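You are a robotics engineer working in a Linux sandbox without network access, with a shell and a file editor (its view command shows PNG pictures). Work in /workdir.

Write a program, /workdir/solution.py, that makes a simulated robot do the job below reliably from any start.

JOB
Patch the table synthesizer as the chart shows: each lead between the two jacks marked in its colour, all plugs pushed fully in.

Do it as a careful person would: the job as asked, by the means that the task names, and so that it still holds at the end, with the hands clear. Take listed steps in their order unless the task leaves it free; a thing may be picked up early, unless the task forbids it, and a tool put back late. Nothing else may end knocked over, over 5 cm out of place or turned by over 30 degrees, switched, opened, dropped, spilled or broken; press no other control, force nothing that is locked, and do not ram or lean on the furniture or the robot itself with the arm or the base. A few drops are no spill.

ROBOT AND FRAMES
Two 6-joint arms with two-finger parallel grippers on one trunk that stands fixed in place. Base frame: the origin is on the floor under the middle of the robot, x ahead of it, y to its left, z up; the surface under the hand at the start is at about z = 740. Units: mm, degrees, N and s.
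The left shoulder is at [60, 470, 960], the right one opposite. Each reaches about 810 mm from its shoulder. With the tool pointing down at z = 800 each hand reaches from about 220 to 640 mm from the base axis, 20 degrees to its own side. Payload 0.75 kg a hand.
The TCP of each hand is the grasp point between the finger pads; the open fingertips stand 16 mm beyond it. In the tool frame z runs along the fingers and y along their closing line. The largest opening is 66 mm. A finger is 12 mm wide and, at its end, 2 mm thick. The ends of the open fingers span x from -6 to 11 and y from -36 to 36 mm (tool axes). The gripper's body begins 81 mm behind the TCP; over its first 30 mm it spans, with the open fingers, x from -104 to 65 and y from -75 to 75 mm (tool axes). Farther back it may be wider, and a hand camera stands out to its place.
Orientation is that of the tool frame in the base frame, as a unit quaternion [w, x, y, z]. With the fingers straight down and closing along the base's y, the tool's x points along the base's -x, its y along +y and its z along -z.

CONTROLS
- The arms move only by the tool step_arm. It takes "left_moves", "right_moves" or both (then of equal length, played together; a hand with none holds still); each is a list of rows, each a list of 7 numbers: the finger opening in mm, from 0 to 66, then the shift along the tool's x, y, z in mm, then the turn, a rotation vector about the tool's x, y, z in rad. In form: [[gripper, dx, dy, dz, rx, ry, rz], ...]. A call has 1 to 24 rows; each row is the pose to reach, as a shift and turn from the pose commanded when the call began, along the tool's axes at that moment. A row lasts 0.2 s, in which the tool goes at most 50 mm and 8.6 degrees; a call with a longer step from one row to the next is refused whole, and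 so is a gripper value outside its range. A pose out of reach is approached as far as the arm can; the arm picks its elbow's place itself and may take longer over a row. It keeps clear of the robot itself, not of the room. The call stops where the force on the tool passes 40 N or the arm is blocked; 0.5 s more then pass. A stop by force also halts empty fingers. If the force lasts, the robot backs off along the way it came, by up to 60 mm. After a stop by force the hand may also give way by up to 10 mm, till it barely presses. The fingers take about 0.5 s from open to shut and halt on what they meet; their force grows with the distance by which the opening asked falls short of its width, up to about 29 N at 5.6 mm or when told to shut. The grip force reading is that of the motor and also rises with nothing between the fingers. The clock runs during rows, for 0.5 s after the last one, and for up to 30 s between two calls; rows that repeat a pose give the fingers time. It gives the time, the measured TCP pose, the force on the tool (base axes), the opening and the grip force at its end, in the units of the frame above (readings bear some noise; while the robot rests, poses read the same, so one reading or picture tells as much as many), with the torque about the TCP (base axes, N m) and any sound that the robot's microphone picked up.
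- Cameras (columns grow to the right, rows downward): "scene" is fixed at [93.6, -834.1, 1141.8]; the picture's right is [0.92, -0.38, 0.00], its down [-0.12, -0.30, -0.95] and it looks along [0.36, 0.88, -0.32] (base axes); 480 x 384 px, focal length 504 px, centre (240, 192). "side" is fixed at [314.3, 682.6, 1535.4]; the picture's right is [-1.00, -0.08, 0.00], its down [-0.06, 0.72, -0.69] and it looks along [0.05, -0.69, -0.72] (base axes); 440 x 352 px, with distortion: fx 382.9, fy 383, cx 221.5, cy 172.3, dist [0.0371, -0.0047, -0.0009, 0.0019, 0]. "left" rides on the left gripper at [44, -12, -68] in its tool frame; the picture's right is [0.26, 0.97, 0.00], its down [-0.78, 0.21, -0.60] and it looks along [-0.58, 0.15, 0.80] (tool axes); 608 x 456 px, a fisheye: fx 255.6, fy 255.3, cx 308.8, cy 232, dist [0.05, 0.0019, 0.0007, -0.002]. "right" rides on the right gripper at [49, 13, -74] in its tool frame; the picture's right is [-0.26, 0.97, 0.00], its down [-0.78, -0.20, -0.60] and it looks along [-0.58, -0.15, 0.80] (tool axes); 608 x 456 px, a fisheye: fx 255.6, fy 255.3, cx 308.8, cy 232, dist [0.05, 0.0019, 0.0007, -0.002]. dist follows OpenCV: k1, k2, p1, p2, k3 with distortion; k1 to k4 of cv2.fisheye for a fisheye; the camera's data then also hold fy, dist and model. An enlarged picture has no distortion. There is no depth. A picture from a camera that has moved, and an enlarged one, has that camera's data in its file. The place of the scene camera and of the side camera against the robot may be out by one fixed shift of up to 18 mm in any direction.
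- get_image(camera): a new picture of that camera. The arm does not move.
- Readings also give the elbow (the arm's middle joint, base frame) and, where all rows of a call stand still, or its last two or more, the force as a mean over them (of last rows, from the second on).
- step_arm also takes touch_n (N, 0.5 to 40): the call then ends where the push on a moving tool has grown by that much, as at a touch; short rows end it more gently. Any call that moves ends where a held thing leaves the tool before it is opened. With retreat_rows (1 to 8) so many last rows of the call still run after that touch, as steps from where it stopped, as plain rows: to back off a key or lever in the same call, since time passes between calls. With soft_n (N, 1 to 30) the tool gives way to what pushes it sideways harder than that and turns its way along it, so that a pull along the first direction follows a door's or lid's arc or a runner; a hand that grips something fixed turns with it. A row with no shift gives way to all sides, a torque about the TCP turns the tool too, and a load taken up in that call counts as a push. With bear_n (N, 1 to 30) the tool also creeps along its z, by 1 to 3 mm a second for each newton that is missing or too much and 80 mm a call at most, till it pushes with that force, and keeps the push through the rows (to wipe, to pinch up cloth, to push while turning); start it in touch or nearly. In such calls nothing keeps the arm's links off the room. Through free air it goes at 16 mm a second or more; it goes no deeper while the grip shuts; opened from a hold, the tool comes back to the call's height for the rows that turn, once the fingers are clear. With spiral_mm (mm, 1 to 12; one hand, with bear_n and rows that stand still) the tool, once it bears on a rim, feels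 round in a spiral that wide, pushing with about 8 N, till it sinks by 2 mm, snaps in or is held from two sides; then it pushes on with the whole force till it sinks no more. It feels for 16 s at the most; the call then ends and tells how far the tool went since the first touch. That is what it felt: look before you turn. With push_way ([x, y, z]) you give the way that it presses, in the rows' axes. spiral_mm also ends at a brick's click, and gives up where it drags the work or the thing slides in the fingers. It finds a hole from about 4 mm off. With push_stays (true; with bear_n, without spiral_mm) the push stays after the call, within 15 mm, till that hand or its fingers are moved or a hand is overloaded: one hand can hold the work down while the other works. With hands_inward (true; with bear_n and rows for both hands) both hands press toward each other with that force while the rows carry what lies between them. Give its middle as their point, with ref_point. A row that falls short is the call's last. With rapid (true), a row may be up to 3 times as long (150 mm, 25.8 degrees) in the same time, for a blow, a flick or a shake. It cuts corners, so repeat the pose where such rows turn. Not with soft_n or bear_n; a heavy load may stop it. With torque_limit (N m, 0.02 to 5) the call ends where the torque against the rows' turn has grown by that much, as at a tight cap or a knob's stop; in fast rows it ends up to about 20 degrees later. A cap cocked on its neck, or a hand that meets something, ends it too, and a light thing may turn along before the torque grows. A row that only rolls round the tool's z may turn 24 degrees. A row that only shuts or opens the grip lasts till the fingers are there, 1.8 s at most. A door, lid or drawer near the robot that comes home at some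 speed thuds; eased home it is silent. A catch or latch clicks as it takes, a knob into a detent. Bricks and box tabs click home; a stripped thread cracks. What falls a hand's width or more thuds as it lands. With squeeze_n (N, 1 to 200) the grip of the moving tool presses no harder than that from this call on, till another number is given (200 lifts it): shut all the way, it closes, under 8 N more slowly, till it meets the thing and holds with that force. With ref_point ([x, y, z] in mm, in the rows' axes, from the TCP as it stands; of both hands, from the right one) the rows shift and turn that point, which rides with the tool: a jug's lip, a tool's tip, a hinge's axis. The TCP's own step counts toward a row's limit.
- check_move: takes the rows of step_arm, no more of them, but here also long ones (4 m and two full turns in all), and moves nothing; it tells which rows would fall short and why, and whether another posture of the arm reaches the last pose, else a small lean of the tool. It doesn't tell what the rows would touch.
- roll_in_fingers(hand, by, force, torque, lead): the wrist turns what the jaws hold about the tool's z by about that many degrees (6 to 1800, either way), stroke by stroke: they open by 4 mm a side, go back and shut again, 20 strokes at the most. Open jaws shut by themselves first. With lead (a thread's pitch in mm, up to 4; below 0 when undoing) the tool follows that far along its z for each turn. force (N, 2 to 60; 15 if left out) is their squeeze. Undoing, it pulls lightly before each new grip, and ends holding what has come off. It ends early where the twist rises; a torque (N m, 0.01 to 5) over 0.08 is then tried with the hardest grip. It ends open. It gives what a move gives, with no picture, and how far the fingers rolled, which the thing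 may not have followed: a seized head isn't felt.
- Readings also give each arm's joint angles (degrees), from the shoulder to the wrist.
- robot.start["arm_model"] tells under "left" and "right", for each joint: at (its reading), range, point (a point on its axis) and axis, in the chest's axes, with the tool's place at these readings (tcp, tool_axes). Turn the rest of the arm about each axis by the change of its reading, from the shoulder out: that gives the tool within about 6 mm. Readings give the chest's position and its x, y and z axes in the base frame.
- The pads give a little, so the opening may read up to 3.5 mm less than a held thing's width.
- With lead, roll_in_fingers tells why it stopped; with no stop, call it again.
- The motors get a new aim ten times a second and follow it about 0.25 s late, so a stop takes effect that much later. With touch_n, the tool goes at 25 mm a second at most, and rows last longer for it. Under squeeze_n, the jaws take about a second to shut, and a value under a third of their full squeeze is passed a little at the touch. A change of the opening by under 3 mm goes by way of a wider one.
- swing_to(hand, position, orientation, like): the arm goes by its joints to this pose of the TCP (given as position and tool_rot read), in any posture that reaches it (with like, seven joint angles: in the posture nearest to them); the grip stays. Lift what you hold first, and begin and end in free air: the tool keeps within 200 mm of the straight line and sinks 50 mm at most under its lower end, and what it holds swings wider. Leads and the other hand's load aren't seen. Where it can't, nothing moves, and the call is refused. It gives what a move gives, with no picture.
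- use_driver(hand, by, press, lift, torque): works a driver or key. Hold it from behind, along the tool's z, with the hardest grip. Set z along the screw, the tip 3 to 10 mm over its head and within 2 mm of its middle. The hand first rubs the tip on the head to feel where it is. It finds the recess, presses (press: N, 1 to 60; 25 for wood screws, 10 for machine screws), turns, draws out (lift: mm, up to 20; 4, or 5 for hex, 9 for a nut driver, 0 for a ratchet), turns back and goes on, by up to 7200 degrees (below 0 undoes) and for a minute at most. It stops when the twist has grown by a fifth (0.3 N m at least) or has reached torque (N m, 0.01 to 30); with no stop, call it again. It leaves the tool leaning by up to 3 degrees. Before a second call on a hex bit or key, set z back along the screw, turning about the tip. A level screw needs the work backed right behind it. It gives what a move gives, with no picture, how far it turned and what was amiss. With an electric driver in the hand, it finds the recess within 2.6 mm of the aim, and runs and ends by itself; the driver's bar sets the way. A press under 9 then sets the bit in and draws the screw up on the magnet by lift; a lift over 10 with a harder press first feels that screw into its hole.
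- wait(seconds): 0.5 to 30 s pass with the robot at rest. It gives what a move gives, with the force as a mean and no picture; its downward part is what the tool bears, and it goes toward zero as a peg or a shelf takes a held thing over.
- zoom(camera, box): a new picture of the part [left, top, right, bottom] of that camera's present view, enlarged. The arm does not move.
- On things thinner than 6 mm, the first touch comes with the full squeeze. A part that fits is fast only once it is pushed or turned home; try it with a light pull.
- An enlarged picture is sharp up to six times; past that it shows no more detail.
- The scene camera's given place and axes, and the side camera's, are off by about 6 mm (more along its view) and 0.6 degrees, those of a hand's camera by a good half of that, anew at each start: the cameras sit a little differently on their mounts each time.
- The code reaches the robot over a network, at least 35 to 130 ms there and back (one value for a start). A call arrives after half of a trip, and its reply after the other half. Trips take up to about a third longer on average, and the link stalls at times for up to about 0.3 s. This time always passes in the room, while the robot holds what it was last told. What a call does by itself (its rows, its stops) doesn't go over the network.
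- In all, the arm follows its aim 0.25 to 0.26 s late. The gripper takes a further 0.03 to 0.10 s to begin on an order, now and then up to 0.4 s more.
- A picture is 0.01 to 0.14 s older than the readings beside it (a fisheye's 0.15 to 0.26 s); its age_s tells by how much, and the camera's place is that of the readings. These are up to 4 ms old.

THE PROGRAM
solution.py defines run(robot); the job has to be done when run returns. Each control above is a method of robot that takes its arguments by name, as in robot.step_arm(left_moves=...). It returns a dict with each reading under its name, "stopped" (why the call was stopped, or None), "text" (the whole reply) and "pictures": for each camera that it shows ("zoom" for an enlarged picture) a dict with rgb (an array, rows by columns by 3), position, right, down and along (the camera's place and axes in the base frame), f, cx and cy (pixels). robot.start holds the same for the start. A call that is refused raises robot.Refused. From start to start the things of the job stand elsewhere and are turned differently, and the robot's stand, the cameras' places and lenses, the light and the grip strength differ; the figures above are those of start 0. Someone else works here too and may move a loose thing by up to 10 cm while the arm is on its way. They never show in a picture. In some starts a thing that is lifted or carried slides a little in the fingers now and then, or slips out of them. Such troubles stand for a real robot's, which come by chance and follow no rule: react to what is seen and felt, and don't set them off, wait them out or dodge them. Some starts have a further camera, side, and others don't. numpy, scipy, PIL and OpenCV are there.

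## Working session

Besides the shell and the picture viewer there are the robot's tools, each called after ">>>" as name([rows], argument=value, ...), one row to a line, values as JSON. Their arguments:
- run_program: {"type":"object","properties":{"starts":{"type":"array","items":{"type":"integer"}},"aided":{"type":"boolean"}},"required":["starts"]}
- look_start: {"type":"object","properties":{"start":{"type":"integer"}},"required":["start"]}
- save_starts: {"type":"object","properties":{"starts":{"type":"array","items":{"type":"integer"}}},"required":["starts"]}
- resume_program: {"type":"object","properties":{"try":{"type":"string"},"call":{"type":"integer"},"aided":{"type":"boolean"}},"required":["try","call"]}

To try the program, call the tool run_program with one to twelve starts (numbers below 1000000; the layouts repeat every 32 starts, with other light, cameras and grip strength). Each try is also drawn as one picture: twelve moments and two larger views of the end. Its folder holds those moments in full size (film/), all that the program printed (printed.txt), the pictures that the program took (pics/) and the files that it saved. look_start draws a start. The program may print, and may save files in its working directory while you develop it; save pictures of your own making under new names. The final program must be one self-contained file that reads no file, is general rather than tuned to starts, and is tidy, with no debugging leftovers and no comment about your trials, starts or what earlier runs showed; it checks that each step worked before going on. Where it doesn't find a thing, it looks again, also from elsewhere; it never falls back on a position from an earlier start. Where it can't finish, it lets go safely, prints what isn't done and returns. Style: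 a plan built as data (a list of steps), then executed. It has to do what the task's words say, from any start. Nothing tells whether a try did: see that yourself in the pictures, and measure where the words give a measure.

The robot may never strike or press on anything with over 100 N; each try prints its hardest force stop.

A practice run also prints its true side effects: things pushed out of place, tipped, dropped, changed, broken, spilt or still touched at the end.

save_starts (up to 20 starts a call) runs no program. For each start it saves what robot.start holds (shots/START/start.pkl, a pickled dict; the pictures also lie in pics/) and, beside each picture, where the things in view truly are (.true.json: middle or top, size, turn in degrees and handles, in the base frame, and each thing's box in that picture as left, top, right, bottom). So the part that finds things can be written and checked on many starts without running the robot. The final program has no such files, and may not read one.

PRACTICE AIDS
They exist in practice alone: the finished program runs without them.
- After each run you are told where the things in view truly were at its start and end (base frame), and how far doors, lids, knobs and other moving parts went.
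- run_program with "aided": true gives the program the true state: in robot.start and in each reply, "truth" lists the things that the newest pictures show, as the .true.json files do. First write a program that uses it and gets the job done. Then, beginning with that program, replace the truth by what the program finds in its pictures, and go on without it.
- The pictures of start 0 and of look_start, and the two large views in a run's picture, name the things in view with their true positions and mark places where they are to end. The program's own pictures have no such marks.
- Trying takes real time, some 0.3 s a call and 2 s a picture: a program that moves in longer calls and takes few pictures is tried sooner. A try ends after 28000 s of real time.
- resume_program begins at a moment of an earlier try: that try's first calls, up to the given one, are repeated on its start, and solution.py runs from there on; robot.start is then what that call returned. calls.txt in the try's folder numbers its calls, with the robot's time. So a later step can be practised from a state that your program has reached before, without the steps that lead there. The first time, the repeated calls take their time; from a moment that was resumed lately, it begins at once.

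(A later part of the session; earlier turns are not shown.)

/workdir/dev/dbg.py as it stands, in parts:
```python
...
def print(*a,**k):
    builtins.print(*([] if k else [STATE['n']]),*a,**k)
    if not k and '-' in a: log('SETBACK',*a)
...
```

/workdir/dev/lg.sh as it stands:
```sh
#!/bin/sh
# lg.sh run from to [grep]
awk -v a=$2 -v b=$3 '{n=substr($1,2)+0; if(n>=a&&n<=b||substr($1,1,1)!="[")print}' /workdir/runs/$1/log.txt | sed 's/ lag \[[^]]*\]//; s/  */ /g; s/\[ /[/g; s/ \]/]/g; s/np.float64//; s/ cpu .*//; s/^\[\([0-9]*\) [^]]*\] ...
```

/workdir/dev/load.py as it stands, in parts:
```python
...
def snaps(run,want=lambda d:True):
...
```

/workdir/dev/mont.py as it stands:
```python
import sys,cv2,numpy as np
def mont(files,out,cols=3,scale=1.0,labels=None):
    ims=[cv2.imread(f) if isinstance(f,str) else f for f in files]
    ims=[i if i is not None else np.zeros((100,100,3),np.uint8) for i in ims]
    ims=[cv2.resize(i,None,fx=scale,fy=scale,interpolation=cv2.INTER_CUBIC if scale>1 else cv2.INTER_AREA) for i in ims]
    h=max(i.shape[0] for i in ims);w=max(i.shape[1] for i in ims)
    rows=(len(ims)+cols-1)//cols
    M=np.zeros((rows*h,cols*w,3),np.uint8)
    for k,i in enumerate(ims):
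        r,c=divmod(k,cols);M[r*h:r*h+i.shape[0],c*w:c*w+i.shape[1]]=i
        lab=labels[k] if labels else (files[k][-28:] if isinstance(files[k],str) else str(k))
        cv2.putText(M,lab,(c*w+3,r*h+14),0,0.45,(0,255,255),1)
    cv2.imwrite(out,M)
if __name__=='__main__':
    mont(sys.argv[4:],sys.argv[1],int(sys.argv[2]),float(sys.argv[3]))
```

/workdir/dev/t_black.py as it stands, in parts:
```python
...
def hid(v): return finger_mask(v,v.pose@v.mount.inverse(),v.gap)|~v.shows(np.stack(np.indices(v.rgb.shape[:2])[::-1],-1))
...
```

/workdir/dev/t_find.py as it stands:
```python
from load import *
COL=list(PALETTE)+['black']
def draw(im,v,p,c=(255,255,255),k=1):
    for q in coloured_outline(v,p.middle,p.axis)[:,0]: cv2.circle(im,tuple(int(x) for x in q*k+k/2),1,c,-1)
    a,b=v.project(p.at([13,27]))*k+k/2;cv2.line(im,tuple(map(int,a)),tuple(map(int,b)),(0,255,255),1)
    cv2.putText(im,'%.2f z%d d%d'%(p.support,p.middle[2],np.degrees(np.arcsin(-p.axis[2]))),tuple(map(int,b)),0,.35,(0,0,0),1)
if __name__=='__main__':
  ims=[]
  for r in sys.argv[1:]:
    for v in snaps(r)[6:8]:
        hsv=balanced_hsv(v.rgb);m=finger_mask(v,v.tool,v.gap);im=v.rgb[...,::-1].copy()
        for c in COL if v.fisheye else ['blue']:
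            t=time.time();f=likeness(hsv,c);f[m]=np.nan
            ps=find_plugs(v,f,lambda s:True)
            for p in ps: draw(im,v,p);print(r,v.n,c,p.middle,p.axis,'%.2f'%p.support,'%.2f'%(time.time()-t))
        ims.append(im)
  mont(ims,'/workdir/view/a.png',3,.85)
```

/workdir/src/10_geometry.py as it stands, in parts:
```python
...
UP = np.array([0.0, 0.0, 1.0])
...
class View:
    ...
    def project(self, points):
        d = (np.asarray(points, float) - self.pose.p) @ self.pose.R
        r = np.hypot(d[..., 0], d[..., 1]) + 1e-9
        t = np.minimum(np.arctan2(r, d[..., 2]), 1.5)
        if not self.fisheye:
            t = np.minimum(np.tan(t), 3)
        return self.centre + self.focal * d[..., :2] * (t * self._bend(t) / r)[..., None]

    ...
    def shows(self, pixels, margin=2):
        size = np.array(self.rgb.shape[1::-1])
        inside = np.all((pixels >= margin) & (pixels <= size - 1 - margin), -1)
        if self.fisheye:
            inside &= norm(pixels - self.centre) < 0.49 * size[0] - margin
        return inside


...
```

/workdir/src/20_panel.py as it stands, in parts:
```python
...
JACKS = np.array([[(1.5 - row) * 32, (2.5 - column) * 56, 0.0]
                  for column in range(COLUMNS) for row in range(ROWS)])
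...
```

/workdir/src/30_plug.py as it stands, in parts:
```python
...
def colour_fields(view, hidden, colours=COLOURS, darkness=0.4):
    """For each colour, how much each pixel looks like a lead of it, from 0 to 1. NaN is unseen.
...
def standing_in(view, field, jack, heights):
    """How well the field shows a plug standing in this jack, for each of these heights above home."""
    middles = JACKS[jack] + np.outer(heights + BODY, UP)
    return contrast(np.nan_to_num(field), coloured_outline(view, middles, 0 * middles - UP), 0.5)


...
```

```bash
cd /workdir/dev; cat t_insp.py load.py; grep "heights_of" ../runs/020*/log.txt | cut -c1-220; cat ../src/20_panel.py | sed -n 1,40p; sed -n 64,115p ../src/30_plug.py; cat ../src/15_outline.py
```

```text
from load import *
from t_black import hid
P=dict(red=(0,8),yellow=(1,12),pink=(3,5),green=(6,9),blue=(11,16),purple=(7,17),black=(19,20),orange=(15,21))
J={j:c for c,js in P.items() for j in js}
for run in sys.argv[1:]:
  print(run,' '*5,' '.join('%-13s'%(str(j)+J[j][:3]) for j in sorted(J)))
  for v in snaps(run,lambda d:d['tag']=='inspect' and not d['fisheye']):
    F=colour_fields(v,hid(v));out=[]
    for j in sorted(J):
        px=v.project(JACKS[j]+np.outer(np.arange(0,25,2),UP))
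        if not v.shows(px,15).all(): out.append('');continue
        pres=np.nanmean(sample(F[J[j]],px))
        dz=np.arange(-4,12,.5);c=contrast(F[J[j]],coloured_outline(v,JACKS[j]+np.outer(dz+BODY,UP),np.tile(-UP,(len(dz),1))),.5)
        out.append('%.1f %.1f %.1f'%(pres,dz[c.argmax()],c.max()))
    print(v.n,v.hand[0],'%3d'%v.pose.p[2],' '*7,' '.join('%-13s'%o for o in out))
import glob,sys,pickle,json,time,os
sys.path.insert(0,'/workdir/dev')
from mont import mont
for _f in sorted(glob.glob('/workdir/src/[0-8]*.py')): exec(compile(open(_f).read(),_f,'exec'))
np.set_printoptions(precision=2,suppress=True,linewidth=200)
def snaps(run,want=lambda d:True):
    out=[];ds=[]
    with open(glob.glob(f'/workdir/runs/{run}')[0]+'/snaps.pkl','rb') as f:
        while True:
            try: d=pickle.load(f)
            except EOFError: break
            ds+=d if isinstance(d,list) else [d]
    for d in ds:
        if not want(d): continue
        v=View.__new__(View);v.__dict__={k:Pose(*x) if k in('pose','told','tool','mount') else x for k,x in d.items()};out.append(v)
        if v.rgb.ndim<3: v.rgb=cv2.imdecode(v.rgb,1)
    return out
../runs/020_start70/log.txt:[643 803.6 1738] << heights_of_plugs [r, [12, 16, 17, 20]] -> [0.0, 0.0, 0.0, -0.0] cpu 0.24
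../runs/020_start70/log.txt:[656 819.7 1760] << heights_of_plugs [l, [8, 0, 1, 5, 3, 9, 6, 11, 7]] -> [0.0, 0.0, 0.0, 0.0, 0.0, 0.0, 0.0, None, -0.0] cpu 0.99
../runs/020_start70/log.txt:[774 962.8 2100] << heights_of_plugs [r, [12, 16, 17, 20, 19, 21, 15]] -> [0.0, 0.0, 0.0, -0.0, -0.0, 0.0, 0.0] cpu 0.49
../runs/020_start70/log.txt:[784 975.3 2118] << heights_of_plugs [l, [8, 0, 1, 5, 3, 9, 6, 7]] -> [0.0, 0.0, 0.0, 0.0, 0.0, 0.0, 0.0, 0.0] cpu 0.66
../runs/020_start70/log.txt:[1015 1252.0 3100] << heights_of_plugs [r, [12, 17, 20, 19, 21, 15]] -> [0.0, 0.0, -0.0, -0.0, 0.0, 0.0] cpu 0.49
../runs/020_start70/log.txt:[1019 1258.8 3108] << heights_of_plugs [l, [8, 0, 1, 5, 3, 9, 6, 7]] -> [-0.0, 0.0, 0.0, 0.0, 0.0, -0.0, 0.0, 0.0] cpu 0.25
../runs/020_start75/log.txt:[712 891.1 1962] << heights_of_plugs [r, [12, 16, 17, 20]] -> [0.0, 0.0, 0.0, -0.0] cpu 0.47
../runs/020_start75/log.txt:[725 907.0 1986] << heights_of_plugs [l, [8, 0, 1, 5, 3, 9, 6, 11, 7]] -> [0.0, 0.0, 0.0, 0.0, 0.0, 0.0, 0.0, None, 0.0] cpu 1.02
../runs/020_start75/log.txt:[837 1047.5 2336] << heights_of_plugs [r, [12, 16, 17, 20, 19, 21, 15]] -> [0.0, 0.0, 0.0, -0.0, -0.0, 0.0, -0.0] cpu 0.46
../runs/020_start75/log.txt:[841 1053.9 2343] << heights_of_plugs [l, [8, 0, 1, 5, 3, 9, 6, 7]] -> [-0.0, -0.0, 0.0, 0.0, -0.0, 0.0, 0.0, -0.0] cpu 0.22
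../runs/020_start75/log.txt:[1024 1284.4 3096] << heights_of_plugs [r, [12, 17, 20, 19, 21, 15]] -> [0.0, 0.0, -0.0, -0.0, 0.0, 0.0] cpu 0.24
../runs/020_start75/log.txt:[1028 1291.0 3103] << heights_of_plugs [l, [8, 0, 1, 5, 3, 9, 6, 7]] -> [-0.0, -0.0, -0.0, 0.0, -0.0, 0.0, 0.0, 0.0] cpu 0.25
../runs/020_start88/log.txt:[743 898.6 2004] << heights_of_plugs [r, [12, 16, 17, 20, 19, 21, 15]] -> [0.0, 0.0, 0.0, -0.0, -0.0, 0.0, 0.0] cpu 0.78
../runs/020_start88/log.txt:[747 905.2 2012] << heights_of_plugs [l, [8, 0, 1, 5, 3, 9, 6, 11, 7]] -> [-0.0, -0.0, 0.0, 0.0, 0.0, 0.0, 0.0, 0.0, -0.0] cpu 0.24
../runs/020_start98/log.txt:[830 996.4 2585] << heights_of_plugs [r, [16, 20, 19, 21, 15, 12, 17]] -> [0.0, -0.0, -0.0, 0.0, 0.0, 0.0, 0.0] cpu 0.46
../runs/020_start98/log.txt:[834 1003.4 2593] << heights_of_plugs [l, [5, 3, 11, 8, 0, 1, 9, 6, 7]] -> [0.0, 0.0, -0.0, 0.0, 0.0, 0.0, 0.0, 0.0, -0.0] cpu 0.23
# ---------------------------------------------------------------- the synthesizer
# All work is done in the panel's frame: the origin is the middle of the jack field on the
# panel's face, x points to the knobs, y to the left and z up.

COLUMNS, ROWS = 6, 4
JACKS = np.array([[(1.5 - row) * 32, (2.5 - column) * 56, 0.0]
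                  for column in range(COLUMNS) for row in range(ROWS)])
KNOBS = JACKS[::ROWS] + [39, 0, 0]
TABLE, FRONT, BACK, FLANK = -55.5, -71.0, 124.0, 180.0
# The case and its two cheeks, each by two opposite corners.
CASE = np.array([[[FRONT, -FLANK, -999], [BACK, FLANK, 0]]]
                + [[[FRONT - 3.5, y, -999], [BACK + 3.5, y + 12, 3]] for y in (-FLANK, FLANK - 12)])


def ground_under(points):
    x, y = points[..., 0], points[..., 1]
    return np.where((x > FRONT) & (x < BACK) & (np.abs(y) < FLANK), 0, TABLE)


def outside(points, box):
    """How far each point lies outside a box given by two opposite corners."""
    beyond = np.maximum(box[0] - points, points - box[1])
    return norm(np.maximum(beyond, 0)) + np.minimum(beyond.max(-1), 0)


def ring_template(step, radii, shades, blur):
    n = int(radii[-1] / step)
    r = np.hypot(*np.mgrid[-4 * n - 1.5:4 * n + 2, -4 * n - 1.5:4 * n + 2]) * step / 4
    fine = np.float32(np.r_[shades, shades[-1]][np.searchsorted(radii, r)])
    return cv2.GaussianBlur(cv2.resize(fine, None, fx=0.25, fy=0.25, interpolation=cv2.INTER_AREA), (0, 0), blur / step)


def find_rings(view, margin, step):
    """Bearings and match scores of all that looks like a jack's printed ring near the panel."""
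    grid = level_grid((-57 - margin, 57 + margin), (-149 - margin, 149 + margin), 0, step)
    grey = cv2.cvtColor(view.rgb, cv2.COLOR_RGB2GRAY).astype(np.float32)
    pixels = view.project(grid)
    flat = sample(cv2.GaussianBlur(grey, (0, 0), 0.7), pixels)
    flat[::2, ::2] += 4  # keeps blank areas from matching by chance
    template = ring_template(step, (2, 3.9, 6.3, 8), (0.5, 0.7, 0, 1), 0.5)
def turned_outline(view, middle, axis, sides, rims):
    """The outline of a turned part, as pairs of pixels: a point on it and one 1 mm outside.

    Sides are (place along the axis, radius); rims also tell which way they face and at what angles to sample.
    """
    middle, axis = middle[..., None, :], unit(axis)[..., None, :]
    sight = middle - view.pose.p
    side = unit(np.cross(axis, sight))
    across, forward = np.cross(side, axis), np.cross(unit(sight), side)
    along, radii = np.transpose(sides)[..., None]
    points = [middle + axis * along + side * radii * sign for sign in (1, -1)]
    normals = [side * sign + 0 * along for sign in (1, -1)]
    for place, radius, facing, degrees in rims:
        cos, sin = np.cos(np.radians(degrees))[:, None], np.sin(np.radians(degrees))[:, None]
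        slant = np.sum(unit(sight + axis * place) * axis, -1, keepdims=True)
        points.append(middle + axis * place + radius * (side * cos - across * sin * facing * np.sign(slant)))
        normals.append(unit(side * cos * np.abs(slant) + forward * sin * facing))
    points, normals = np.concatenate(points, -2), np.concatenate(normals, -2)
    return view.project(np.stack([points, points + normals], -2))


def coloured_outline(view, middle, axis):
    sides = [(a, RADIUS) for a in np.linspace(-11, 11, 7)] + [(-16, 3.6), (-19, 3.15), (-22, 2.75), (-26, 2), (-29, 2)]
    rims = [(BODY, RADIUS, 1, (20, 32, 45, 58, 122, 135, 148, 160)), (-12.3, RADIUS, -1, (20, 30, 40, 140, 150, 160))]
    return turned_outline(view, middle, axis, sides, rims)


def fine_outline(view, middle, axis):
    """The outline of a plug so near that its pin and the steps of its body show."""
    sides = ([(a, 1.75) for a in np.linspace(17, 24.5, 7)] + [(26, 1.3)] + [(a, RADIUS) for a in np.linspace(-11, 12, 10)]
             + [(a, 5.82 + 0.14 * a) for a in np.linspace(-22, -16, 5)])
    rims = [(PIN, 0.9, 1, (50, 75, 105, 130)), (BODY, RADIUS, 1, (20, 30, 40, 50, 60, 120, 130, 140, 150, 160)),
            (-12.3, RADIUS, -1, (15, 25, 35, 45, 135, 145, 155, 165)), (-TAIL, 2.6, -1, (25, 155))]
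    return turned_outline(view, middle, axis, sides, rims)


class Plug:
    """A plug's place: the middle of its body and the direction of its pin."""

    def __init__(self, middle, axis, support=0.0):
        self.middle, self.axis, self.support = np.array(middle, float), unit(axis), support

    def at(self, along):
        return self.middle + np.multiply.outer(along, self.axis)


def standing_in(view, field, jack, heights):
    """How well the field shows a plug standing in this jack, for each of these heights above home."""
    middles = JACKS[jack] + np.outer(heights + BODY, UP)
    return contrast(np.nan_to_num(field), coloured_outline(view, middles, 0 * middles - UP), 0.5)


def slopes_of(function, values, steps):
    """How the function's outputs change with each of the values."""
    base = function(values)
    return np.stack([(function(values + step) - base) / step.sum() for step in np.diag(steps)], -1)


def contrast(field, pairs, tolerance):
    """How much higher the field is so many mm inside each outline than outside it. NaN is unseen.

    An outline is made of pairs of pixels: a point on it and one that lies 1 mm outside.
    """
    points, outward = pairs[..., 0, :], (pairs[..., 1, :] - pairs[..., 0, :]) * tolerance
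    return np.nan_to_num(sample(field, points - outward) - sample(field, points + outward), nan=0.2).mean(-1)


def find_edges(field, pairs, reach):
    """How far outward of each point (in pixels) the field drops most, and by how much."""
    shape, pairs = pairs.shape[:-2], pairs.reshape(-1, 2, 2)
    outward = pairs[:, 1] - pairs[:, 0]
    step = np.maximum(0.5, norm(outward) * reach / 10)[:, None]
    places = np.arange(-15, 16)
    profile = sample(field, pairs[:, :1] + unit(outward)[:, None] * (step * places)[..., None])
    drop = np.nan_to_num(profile[:, :-6] + profile[:, 1:-5] + profile[:, 2:-4]
                         - profile[:, 4:-2] - profile[:, 5:-1] - profile[:, 6:]) / 3
    offsets, rows = step * places[3:-3], np.arange(len(pairs))
    nearness = np.exp(-0.7 * (offsets / (1 + reach * norm(outward)[:, None])) ** 2)
    best = 1 + np.argmax((drop * nearness)[:, 1:-1], 1)
    before, top, after = drop[rows, best - 1], drop[rows, best], drop[rows, best + 1]
    vertex = np.clip(0.5 * (after - before) / np.maximum(2 * top - before - after, 1e-4), -1, 1)
    return (offsets[rows, best] + vertex * step[:, 0]).reshape(shape), top.reshape(shape)


def fit_outline(outline, field, starts, spread, reaches):
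    """From each start, fits values so that outline(values) lies on the field's edges."""
    information, values = np.diag(1 / np.square(spread)), starts
    for reach in reaches:
        pairs = outline(values)
        outward = pairs[..., 1, :] - pairs[..., 0, :]
        offsets, drops = find_edges(field, pairs, reach)
        slopes = slopes_of(lambda v: np.sum(outline(v)[..., 0, :] * unit(outward), -1), values, np.multiply(spread, 1e-3))
        weights = np.clip(3 * drops - 0.4, 0, 1) / (0.5 + (norm(outward) * reach / 5) ** 2 + offsets ** 2)
        weighted = np.swapaxes(slopes * weights[..., None], -1, -2)
        pull = weighted @ offsets[..., None] + information @ (starts - values)[..., None]
        values = values + np.linalg.solve(information + weighted @ slopes, pull)[..., 0]
    return values
```

```bash
cd /workdir/dev; cat > t_insp.py <<'E'
from load import *
from t_black import hid
P=dict(red=(0,8),yellow=(1,12),pink=(3,5),green=(6,9),blue=(11,16),purple=(7,17),black=(19,20),orange=(15,21))
J={j:c for c,js in P.items() for j in js}
for run in sys.argv[1:]:
  print(run[-9:],' '.join('%-8s'%(str(j)+J[j][:3]) for j in sorted(J)))
  for v in snaps(run,lambda d:d['tag']=='inspect' and not d['fisheye'] and d['by']=='heights_of_plugs')[-4:]:
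    F=colour_fields(v,hid(v));out=[]
    for j in sorted(J):
        px=v.project(JACKS[j]+np.outer(np.arange(0,25,2),UP))
        if not v.shows(px,15).all(): out.append('');continue
        dz=np.arange(-4,12,.25);c=standing_in(v,F[J[j]],j,dz)
        out.append('%.1f %d'%(dz[c.argmax()],100*c.max()))
    print('%4d'%v.n,v.hand[0],'  ',' '.join('%-8s'%o for o in out))
E
python3 t_insp.py 020_start98 020_start88 020_start70 020_start75 018_start38 018_start45 018_start56 018_start66; python3 show.py 020_start98 822-834
```

```text
0_start98 0red     1yel     3pin     5pin     6gre     7pur     8red     9gre     11blu    12yel    15ora    16blu    17pur    19bla    20bla    21ora   
 827 r                                                          0.0 49   0.8 52   0.0 56   3.0 18   0.5 72   -0.5 32  0.5 55   -2.2 58  -1.0 43  0.2 46  
 830 r    -0.2 24                    0.2 55   0.0 61            0.2 35   0.2 55   0.2 59   3.5 50   -0.2 83  0.8 36   0.2 60   -0.8 83  10.0 17  0.2 51  
 834 l    0.0 54   0.5 38   0.2 76   0.0 39   0.0 46   -0.8 69  0.0 35   0.2 44   -0.5 61  1.8 40   0.0 78   0.0 28                                      
0_start88 0red     1yel     3pin     5pin     6gre     7pur     8red     9gre     11blu    12yel    15ora    16blu    17pur    19bla    20bla    21ora   
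 737 r                                                          0.2 61   0.2 41   0.8 59   3.0 13   -1.5 57  0.0 37   0.0 44   -2.0 57  -1.5 19  -1.2 28 
 740 r    0.2 34                     0.0 57   0.5 55            0.2 28   0.0 30   1.0 65   0.2 36   -0.2 66  0.5 41   0.0 47   -0.5 81  10.0 12  0.2 36  
 743 r    -4.0 0   -0.8 3            -0.5 31  0.0 46   0.0 72   0.2 53   -0.2 27  1.0 54   -0.8 28  -0.8 48  0.0 49   0.0 61   -1.5 71  -1.0 46  0.0 61  
 747 l    -0.5 50  0.5 46   -0.2 73  0.5 36   0.5 50   -0.8 63  -0.8 29  0.0 42   1.5 53   1.0 28   -0.8 63  -0.2 35                                     
0_start70 0red     1yel     3pin     5pin     6gre     7pur     8red     9gre     11blu    12yel    15ora    16blu    17pur    19bla    20bla    21ora   
 784 l    0.8 70   0.2 56   -0.8 68  -0.2 57  -0.5 61  0.0 70   -0.2 40  -1.2 34  3.8 0    -1.2 39  0.0 45   0.2 32   0.0 26   -0.8 79  11.8 0   -4.0 0  
1012 r                                                          -0.2 57  -0.2 50  -4.0 0   2.0 44   1.5 65   -4.0 0   1.0 24   -2.5 53  -1.0 52  -0.5 59 
1015 r    0.8 21                     -0.2 58  0.0 71            0.2 49   0.0 45   -4.0 0   0.2 36   1.5 83   -4.0 0   1.5 33   -0.8 83  8.2 9    0.0 63  
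1019 l    0.5 47   0.2 47   0.5 77   0.0 38   0.5 30   0.0 67   -0.8 28  -0.5 47  -4.0 0   0.0 39   1.8 76   -4.0 0                                      
0_start75 0red     1yel     3pin     5pin     6gre     7pur     8red     9gre     11blu    12yel    15ora    16blu    17pur    19bla    20bla    21ora   
 837 r    0.0 41                     -0.2 67  0.0 52            0.0 70   -0.2 63  -4.0 0   -0.5 44  -0.5 74  1.0 33   0.5 51   -1.2 67  5.0 13   0.2 61  
 841 l    -0.2 32  0.0 46   -0.2 73  -0.2 43  0.2 39   -0.5 59  -0.2 37  0.2 41   -4.0 0   -0.2 44  0.0 57   -0.2 44                                     
1024 r                                                          1.0 68   0.2 51   -4.0 0   -0.2 36  0.5 56   -4.0 0   0.5 46   -2.0 55  -1.8 41  0.2 45  
1028 l    -0.5 33  0.0 45   -0.8 58  -0.2 52  0.2 40   0.5 49   -0.2 39  -0.2 48  -4.0 0   -1.0 34  0.2 63   -4.0 0                                      
8_start38 0red     1yel     3pin     5pin     6gre     7pur     8red     9gre     11blu    12yel    15ora    16blu    17pur    19bla    20bla    21ora   
8_start45 0red     1yel     3pin     5pin     6gre     7pur     8red     9gre     11blu    12yel    15ora    16blu    17pur    19bla    20bla    21ora   
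 716 r                                                          0.2 24   -0.2 47  -0.2 59  0.2 43   0.2 69   0.2 33   -0.2 52  -2.0 58  -1.5 38  -0.5 59 
 720 l    0.0 57   0.2 47   0.0 78   0.5 39   0.0 50   0.0 63   -4.0 20  -0.2 55  0.2 61   -0.2 46  -0.2 57  -0.2 54                                     
 723 l    0.5 22   -0.2 43  0.0 82   0.5 43   0.0 64   0.2 75   0.0 36   -0.2 56  0.0 73   0.2 31   0.0 60   0.0 55   0.0 46            -0.2 69          
8_start56 0red     1yel     3pin     5pin     6gre     7pur     8red     9gre     11blu    12yel    15ora    16blu    17pur    19bla    20bla    21ora   
8_start66 0red     1yel     3pin     5pin     6gre     7pur     8red     9gre     11blu    12yel    15ora    16blu    17pur    19bla    20bla    21ora   
 500 r                                                          -0.2 31  -4.0 0   -4.0 0   -4.0 0   0.8 58   -4.0 0   -4.0 0   -2.0 56  -1.0 38  -0.5 58 
 504 l    -4.0 0   -2.2 0   -4.0 0   -4.0 0   -4.0 0   -4.0 0   -0.5 53  -4.0 0   -4.0 0   -4.0 0   0.2 56                                               
```

View /workdir/view/a.png

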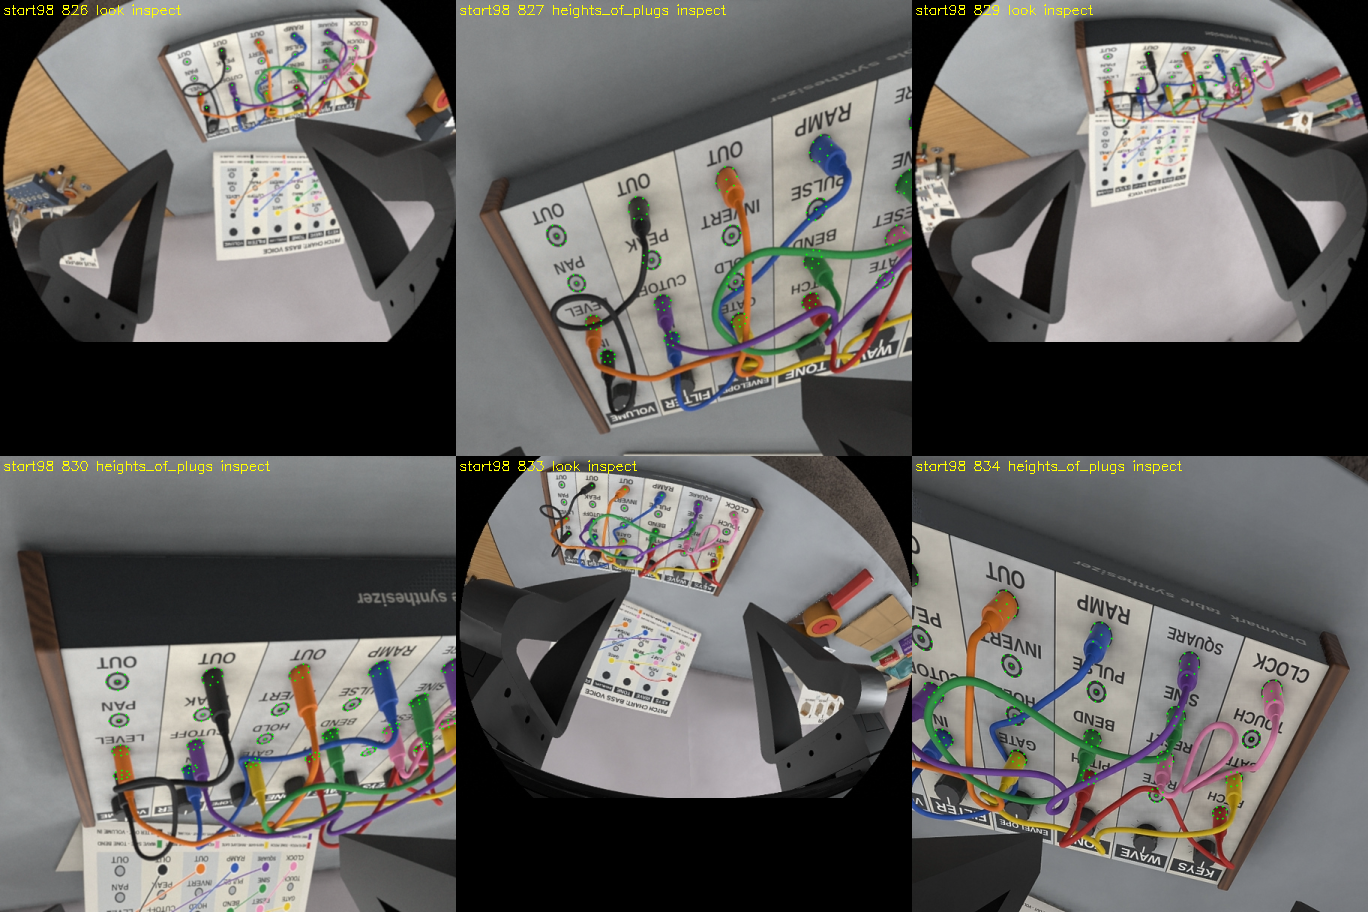

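```bash
cd /workdir/dev; f(){ W=175 sh lg.sh $1 $2 $3 | grep -v "close_up\|<< grasp" | sed 's/strain 0.0//; s/array//'; echo; }; f 020_start98 386 397; f 020_start75 181 187; f 020_start70 440 453;  f 020_start98 465 486; python3 show.py 020_start98 394 020_start70 453 020_start88 575-588
```

```text
386 r move [17.4 143.4 27.1] err [-0.4 0.1 0.4] [-0.2 -0.2 0.3] F [-0.4, 4.1, 5.1] gap 10.6 33.5  {'pace': 3, 'push': ([1.97, -0.75, -4.24])}
387 r move [17.9 143.4 25.7] err [0.1 0.1 -0.4] [-0.1 -0.2 0.1] F [1.2, 4.4, 7.8] gap 10.6 33.1  {'pace': 3, 'push': ([0.39, -0.01, -5.25])}
388 r move [17.7 143.4 24.9] err [-0.2 0.1 0.1] [-0.5 -0.4 0.1] F [0.2, 1.5, 9.0] gap 10.6 33.0  {'pace': 3, 'push': ([-0.33, -0.11, -6.64])}
388 << ease_in [r, Plug([6.2 -0.1 8.8] [0.74 -0.02 0.67] th48 s0.43), 60, [16. 140. 0.]] -> True
389 r move [18.5 144.4 25.1] err [0.6 1. 7.1] [0.2 -0.7 0.4] F [-1.4, -0.4, 8.6] gap 10.6 33.0  {'pace': 3, 'push': ([-0., -0., -1.])}
390 r move [18.4 144.5 25.1] err [-0.2 0.1 0.1] [-0.2 -0.4 -0.] F [-1.6, -1.3, 4.0] gap 10.6 32.7 strain 0.1 {'push': ([0., 0., 0.])}
391 r move [16.4 147. 26.7] err [0. 0. 0.] [0. 0. 0.] F [-0.1, 2.5, 1.5] gap 20.5 0.0 strain 0.1 {'opening': 21}
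392 r move [-15.3 85.1 113.8] err [1.2 -2.6 -2.2] [-0.5 0.2 -0.1] F [-0.3, -0.7, -2.1] gap 20.9 0.0 strain 0.6 {'pace': 25}
392 >> pull_out [l, 1, 5.0]
393 r move [-152.7 -437.3 179.4] err [-3. 3.7 -4.4] [0.7 0.2 -0.] F [0.4, -0.2, -2.1] gap 20.9 0.1  {'rest': 1}
394 l move [-2. 142.8 43.6] err [0.3 0.8 -0.7] [0.3 -0.1 0.2] F [-3.4, 3.3, 1.7] gap 21.4 0.1  {'rest': 1, 'opening': 21}
395 l bearings True [-0.2 1.1 0.3] [-0.02 -0.02 0.03] (0.5, 1.5) panel [448.1 2.4 795.2] 5.0
396 l move [20.7 140.7 18.] err [0.7 1.2 0.6] [0.1 -0.2 -0.1] F [-3.2, 3.5, 3.0] gap 21.2 0.1  {'pace': 8, 'push': ([0., 0., 0.])}
397 l move [21.3 139.8 17.] err [0. 0. 0.] [0. 0. 0.] F [-2.6, 1.4, 2.0] gap 0.0 25.0  {'opening': 0, 'squeeze_n': 200}
397 SETBACK patch red - the fingers stand 0.0 mm apart, which is not a plug

181 l move [74.6 231.6 -11.7] err [-3.5 -1.5 0.7] [-0.2 0.3 -0.1] F [0.6, -0.5, 1.1] gap 31.7 0.0 strain 0.2 {'rest': 1, 'opening': 32}
182 << sight [l, Plug([73.3 242.6 -39.4] [-0.29 0.77 -0.56] th-153 s0.86), yellow] -> Plug([74.9 241.8 -38.6] [-0.31 0.79 -0.52] th-149 s0.90)
183 l move [73.9 234.8 -25.4] err [-1.5 -0.2 -0.8] [0.3 0.5 -0.2] F [-3.0, 1.7, 1.7] gap 20.7 0.1 strain 0.7 {'opening': 21, 'pace': 12}
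184 l move [74. 237.9 -43.] err [0.9 -1.4 -1.] [-0. -0.2 -0.3] F [8.1, -4.7, -1.7] gap 20.7 0.1 strain 0.6 {'pace': 8, 'push': ([0., 0., 0.])}
185 l move [74.8 239.1 -42.9] err [1.9 -0.1 -0.9] [-0. -0.1 -0.1] F [5.7, -3.7, -2.8] gap 20.7 0.0 strain 0.8 {'pace': 8, 'push': ([-1. , 1.35, 0.99])}
186 << sight [l, Plug([74.9 241.8 -38.6] [-0.31 0.79 -0.52] th-149 s0.90), yellow] -> Plug([80.3 269.5 -42.3] [-0.51 0.78 -0.37] th-126 s0.83)
187 l move [74.2 238.9 -41.4] err [0. 0. 0.] [0. 0. 0.] F [-1.4, 0.6, -2.2] gap 0.0 26.3 strain 0.7 {'opening': 0, 'squeeze_n': 200}
187 SETBACK patch yellow - the fingers stand 0.0 mm apart, which is not a plug

440 r move [167.9 -225.4 -32.6] err [-1.4 -1. -1.8] [-0.2 0.3 0.2] F [-7.7, -4.3, 1.6] gap 21.1 0.1  {'opening': 21, 'pace': 12}
441 r move [179.6 -223.5 -43.4] err [0.7 1. 2.6] [0.1 -0.1 -0.4] F [-10.0, -3.6, 2.7] gap 21.1 0.0 strain 1.0 {'pace': 8, 'push': ([0., 0., 0.])}
442 r move [180.1 -223.4 -43.6] err [1.1 1. 2.4] [0.3 -0.2 -0.3] F [4.8, 2.7, 6.3] gap 20.9 0.1 strain 1.0 {'pace': 8, 'push': ([-0.7 , -0.94, -2.])}
443 r move [179.7 -223.7 -44.] err [0. 0. 0.] [0. 0. 0.] F [2.4, 2.3, 2.5] gap 10.4 32.1 strain 0.9 {'opening': 0, 'squeeze_n': 200}
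444 r move [174.6 -224.6 -11.3] err [0.3 -1. -0.8] [0.3 0.2 -0.5] F [10.3, 4.1, -2.0] gap 10.4 31.8  {'pace': 20}
444 << pick [r, Plug([178.6 -222.8 -48.2] [0.36 0.93 -0.1] th106 s0.88), purple] -> 81.4
444 >> turn_plug [r, None]
444 << ledge [r, None] -> [[80. -180. 3.], 90]
446 r move [79.5 -193.4 102.5] err [-0.5 -0.4 -0.5] [-0.1 -0.2 0.2] F [11.2, 4.7, -0.1] gap 10.4 32.2 strain 0.8 {'rest': 1, 'pace': 32}
447 r bearings True [0.2 0.1 -0.7] [0.04 -0.11 0.01] (0.5, 1.5) panel [502. 7.7 795.7] 3.55
448 r move [81.9 -192.3 42.4] err [1.8 0.6 4.4] [0.1 -0.5 -0.2] F [1.4, 0.5, 1.5] gap 10.4 31.9  {'pace': 32}
449 r move [79.8 -190.9 15.6] err [-0.3 1.1 0.6] [0.3 -0.4 0.] F [3.4, 0.4, 2.2] gap 11.3 5.5  {'squeeze_n': 4, 'rest': 1}
450 r move [82.5 -190.1 -19.] err [2.5 -5.5 0.] [-0.3 0. -0.3] F [-7.2, -5.1, -0.2] gap 11.5 2.5  {'pace': 6, 'push': ([0., 0., 0.])}
451 r move [81.2 -195.9 -17.5] err [1.2 0.1 -0.5] [-0.2 -0.1 0.1] F [11.3, 3.3, -1.5] gap 10.6 31.4  {'squeeze_n': 200, 'pace': 6}
452 r move [80.2 -199.1 51.9] err [0.3 0.9 -1.1] [-0.1 0.2 -0.1] F [-0.8, -0.9, -2.7] gap 10.6 32.2  
452 << turn_plug [r, None] -> None
453 << held_plug [r, Plug([5.7 0. 7.9] [0.64 0. 0.77] th40 s0.00)] -> Plug([1.8 0.2 16.8] [0.33 -0. 0.94] th19 s0.38)
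453 SETBACK patch purple - the plug lies askew in the fingers

465 << held_plug [l, Plug([5.8 0.1 6.2] [0.66 0.01 0.75] th41 s0.65)] -> Plug([5.8 0.1 6.2] [0.66 0.01 0.75] th42 s0.61)
465 >> seat [l, Plug([5.8 0.1 6.2] [0.66 0.01 0.75] th42 s0.61), 1, yellow]
466 l move [4.3 141.4 56.6] err [0.9 0.1 -0.7] [0.2 -0.4 0.2] F [0.0, -1.0, 1.3] gap 10.6 32.5  {'rest': 1, 'pace': 32}
467 l bearings True [0.1 0.7 0.4] [0.03 -0. 0.] (0.5, 1.5) panel [447.8 2.4 795.4] 5.06
468 l move [21.9 140. 33.1] err [0.6 0.7 -0.3] [0. -0.2 0.] F [-1.9, 2.2, 2.4] gap 10.6 32.3  {'pace': 15, 'rest': 1}
469 l bearings True [-0.8 0.6 0.7] [0. 0.12 -0.14] (0.5, 1.5) panel [448.3 2.2 795.3] 5.11
470 << held_plug [l, Plug([5.8 0.1 6.2] [0.66 0.01 0.75] th42 s0.61)] -> Plug([5.9 0.1 6.2] [0.63 0.01 0.78] th39 s0.42)
471 l move [21.5 139.8 28.8] err [0.2 0.4 0.7] [0.1 -0.3 -0.1] F [-1.8, 2.8, 0.8] gap 10.6 32.9  {'pace': 3}
472 l move [21.3 139.5 24.3] err [0.1 0.1 0.2] [0.3 0. -0.1] F [-1.4, 4.5, 3.5] gap 10.6 32.7  {'pace': 3, 'push': ([-0., -0., -2.])}
473 l move [21.4 139.6 22.5] err [0.1 0.3 -0.8] [0. 0. -0.4] F [2.1, -0.8, 3.7] gap 10.6 32.6  {'pace': 3, 'push': ([-0.08, -0.44, -2.74])}
473 << ease_in [l, Plug([5.9 0.1 6.2] [0.63 0.01 0.78] th39 s0.42), -6, [16. 140. 0.]] -> True
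474 l move [21.4 139.5 15.4] err [0.1 0.2 4.3] [0.2 -0. -0.5] F [-4.5, 5.2, 16.5] gap 10.6 33.1  {'pace': 3, 'push': ([0, 0, -10])}
475 l move [21.4 139.3 14.6] err [0.1 -0.1 3.5] [0.2 -0.3 -0.6] F [-3.4, 3.0, 19.9] gap 10.8 33.0  {'pace': 3, 'push': ([0, 0, -16])}
476 l move [21.3 139.3 14.5] err [0. -0.1 3.4] [0.3 -0.3 -0.6] F [-4.2, 5.2, 19.9] gap 10.8 33.0  {'pace': 3, 'push': ([3, -3, -17])}
477 l move [21. 139.7 13.6] err [-0.3 0.4 2.5] [0.1 -0.3 -0.6] F [0.4, -0.4, 19.6] gap 10.8 33.4  {'pace': 3, 'push': ([-3, 3, -17])}
478 l move [20.8 139.8 12.7] err [-0.5 0.5 1.6] [-0.1 -0.4 -0.3] F [0.9, -2.2, 21.0] gap 10.8 32.9  {'pace': 3, 'push': ([0, 0, -23])}
479 l move [19.6 140.1 13.9] err [-1.1 0.3 -4.7] [0.3 0.6 -0.1] F [5.5, -5.4, -10.8] gap 10.8 33.2  {'pace': 3, 'push': ([0., 0., 2.]), 'squeeze_n': 200}
480 l move [19.9 139.8 19.2] err [-0.8 -0.1 -0.7] [0.4 0.4 -0.2] F [0.2, -1.7, -6.2] gap 10.8 33.2  {'pace': 3, 'push': ([0., 0., 6.]), 'squeeze_n': 200}
481 l move [21.5 138.6 31.3] err [0.6 -1.1 6.1] [-0.3 -0.3 -0.4] F [1.0, -0.8, -3.0] gap 10.6 32.8  {'pace': 3, 'push': ([0., 0., 6.]), 'squeeze_n': 200}
482 l move [20.1 140.4 52.6] err [-0.7 0.5 -0.1] [0. 0.3 -0.2] F [-0.3, 0.1, -3.3] gap 10.6 33.1  {'pace': 15}
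482 << draw_up [l] -> None
483 l move [4.2 140.9 59.3] err [0.9 -0.3 2.] [0.1 -0.1 0.1] F [0.0, -1.0, 1.6] gap 10.6 33.3  {'rest': 1, 'pace': 32}
484 l bearings True [0.1 -0.4 0.3] [-0.03 -0.01 -0.04] (0.5, 1.5) panel [448.2 2.5 795.3] 5.13
485 l move [21.1 139.6 34.2] err [-0.2 0.3 0.9] [0.1 -0.1 -0.2] F [-2.8, 3.3, 0.8] gap 10.6 32.8  {'pace': 15, 'rest': 1}
486 l bearings True [-0.2 0.4 0.3] [-0. 0.05 -0.02] (0.5, 1.5) panel [448.3 2.3 795.3] 5.14
```

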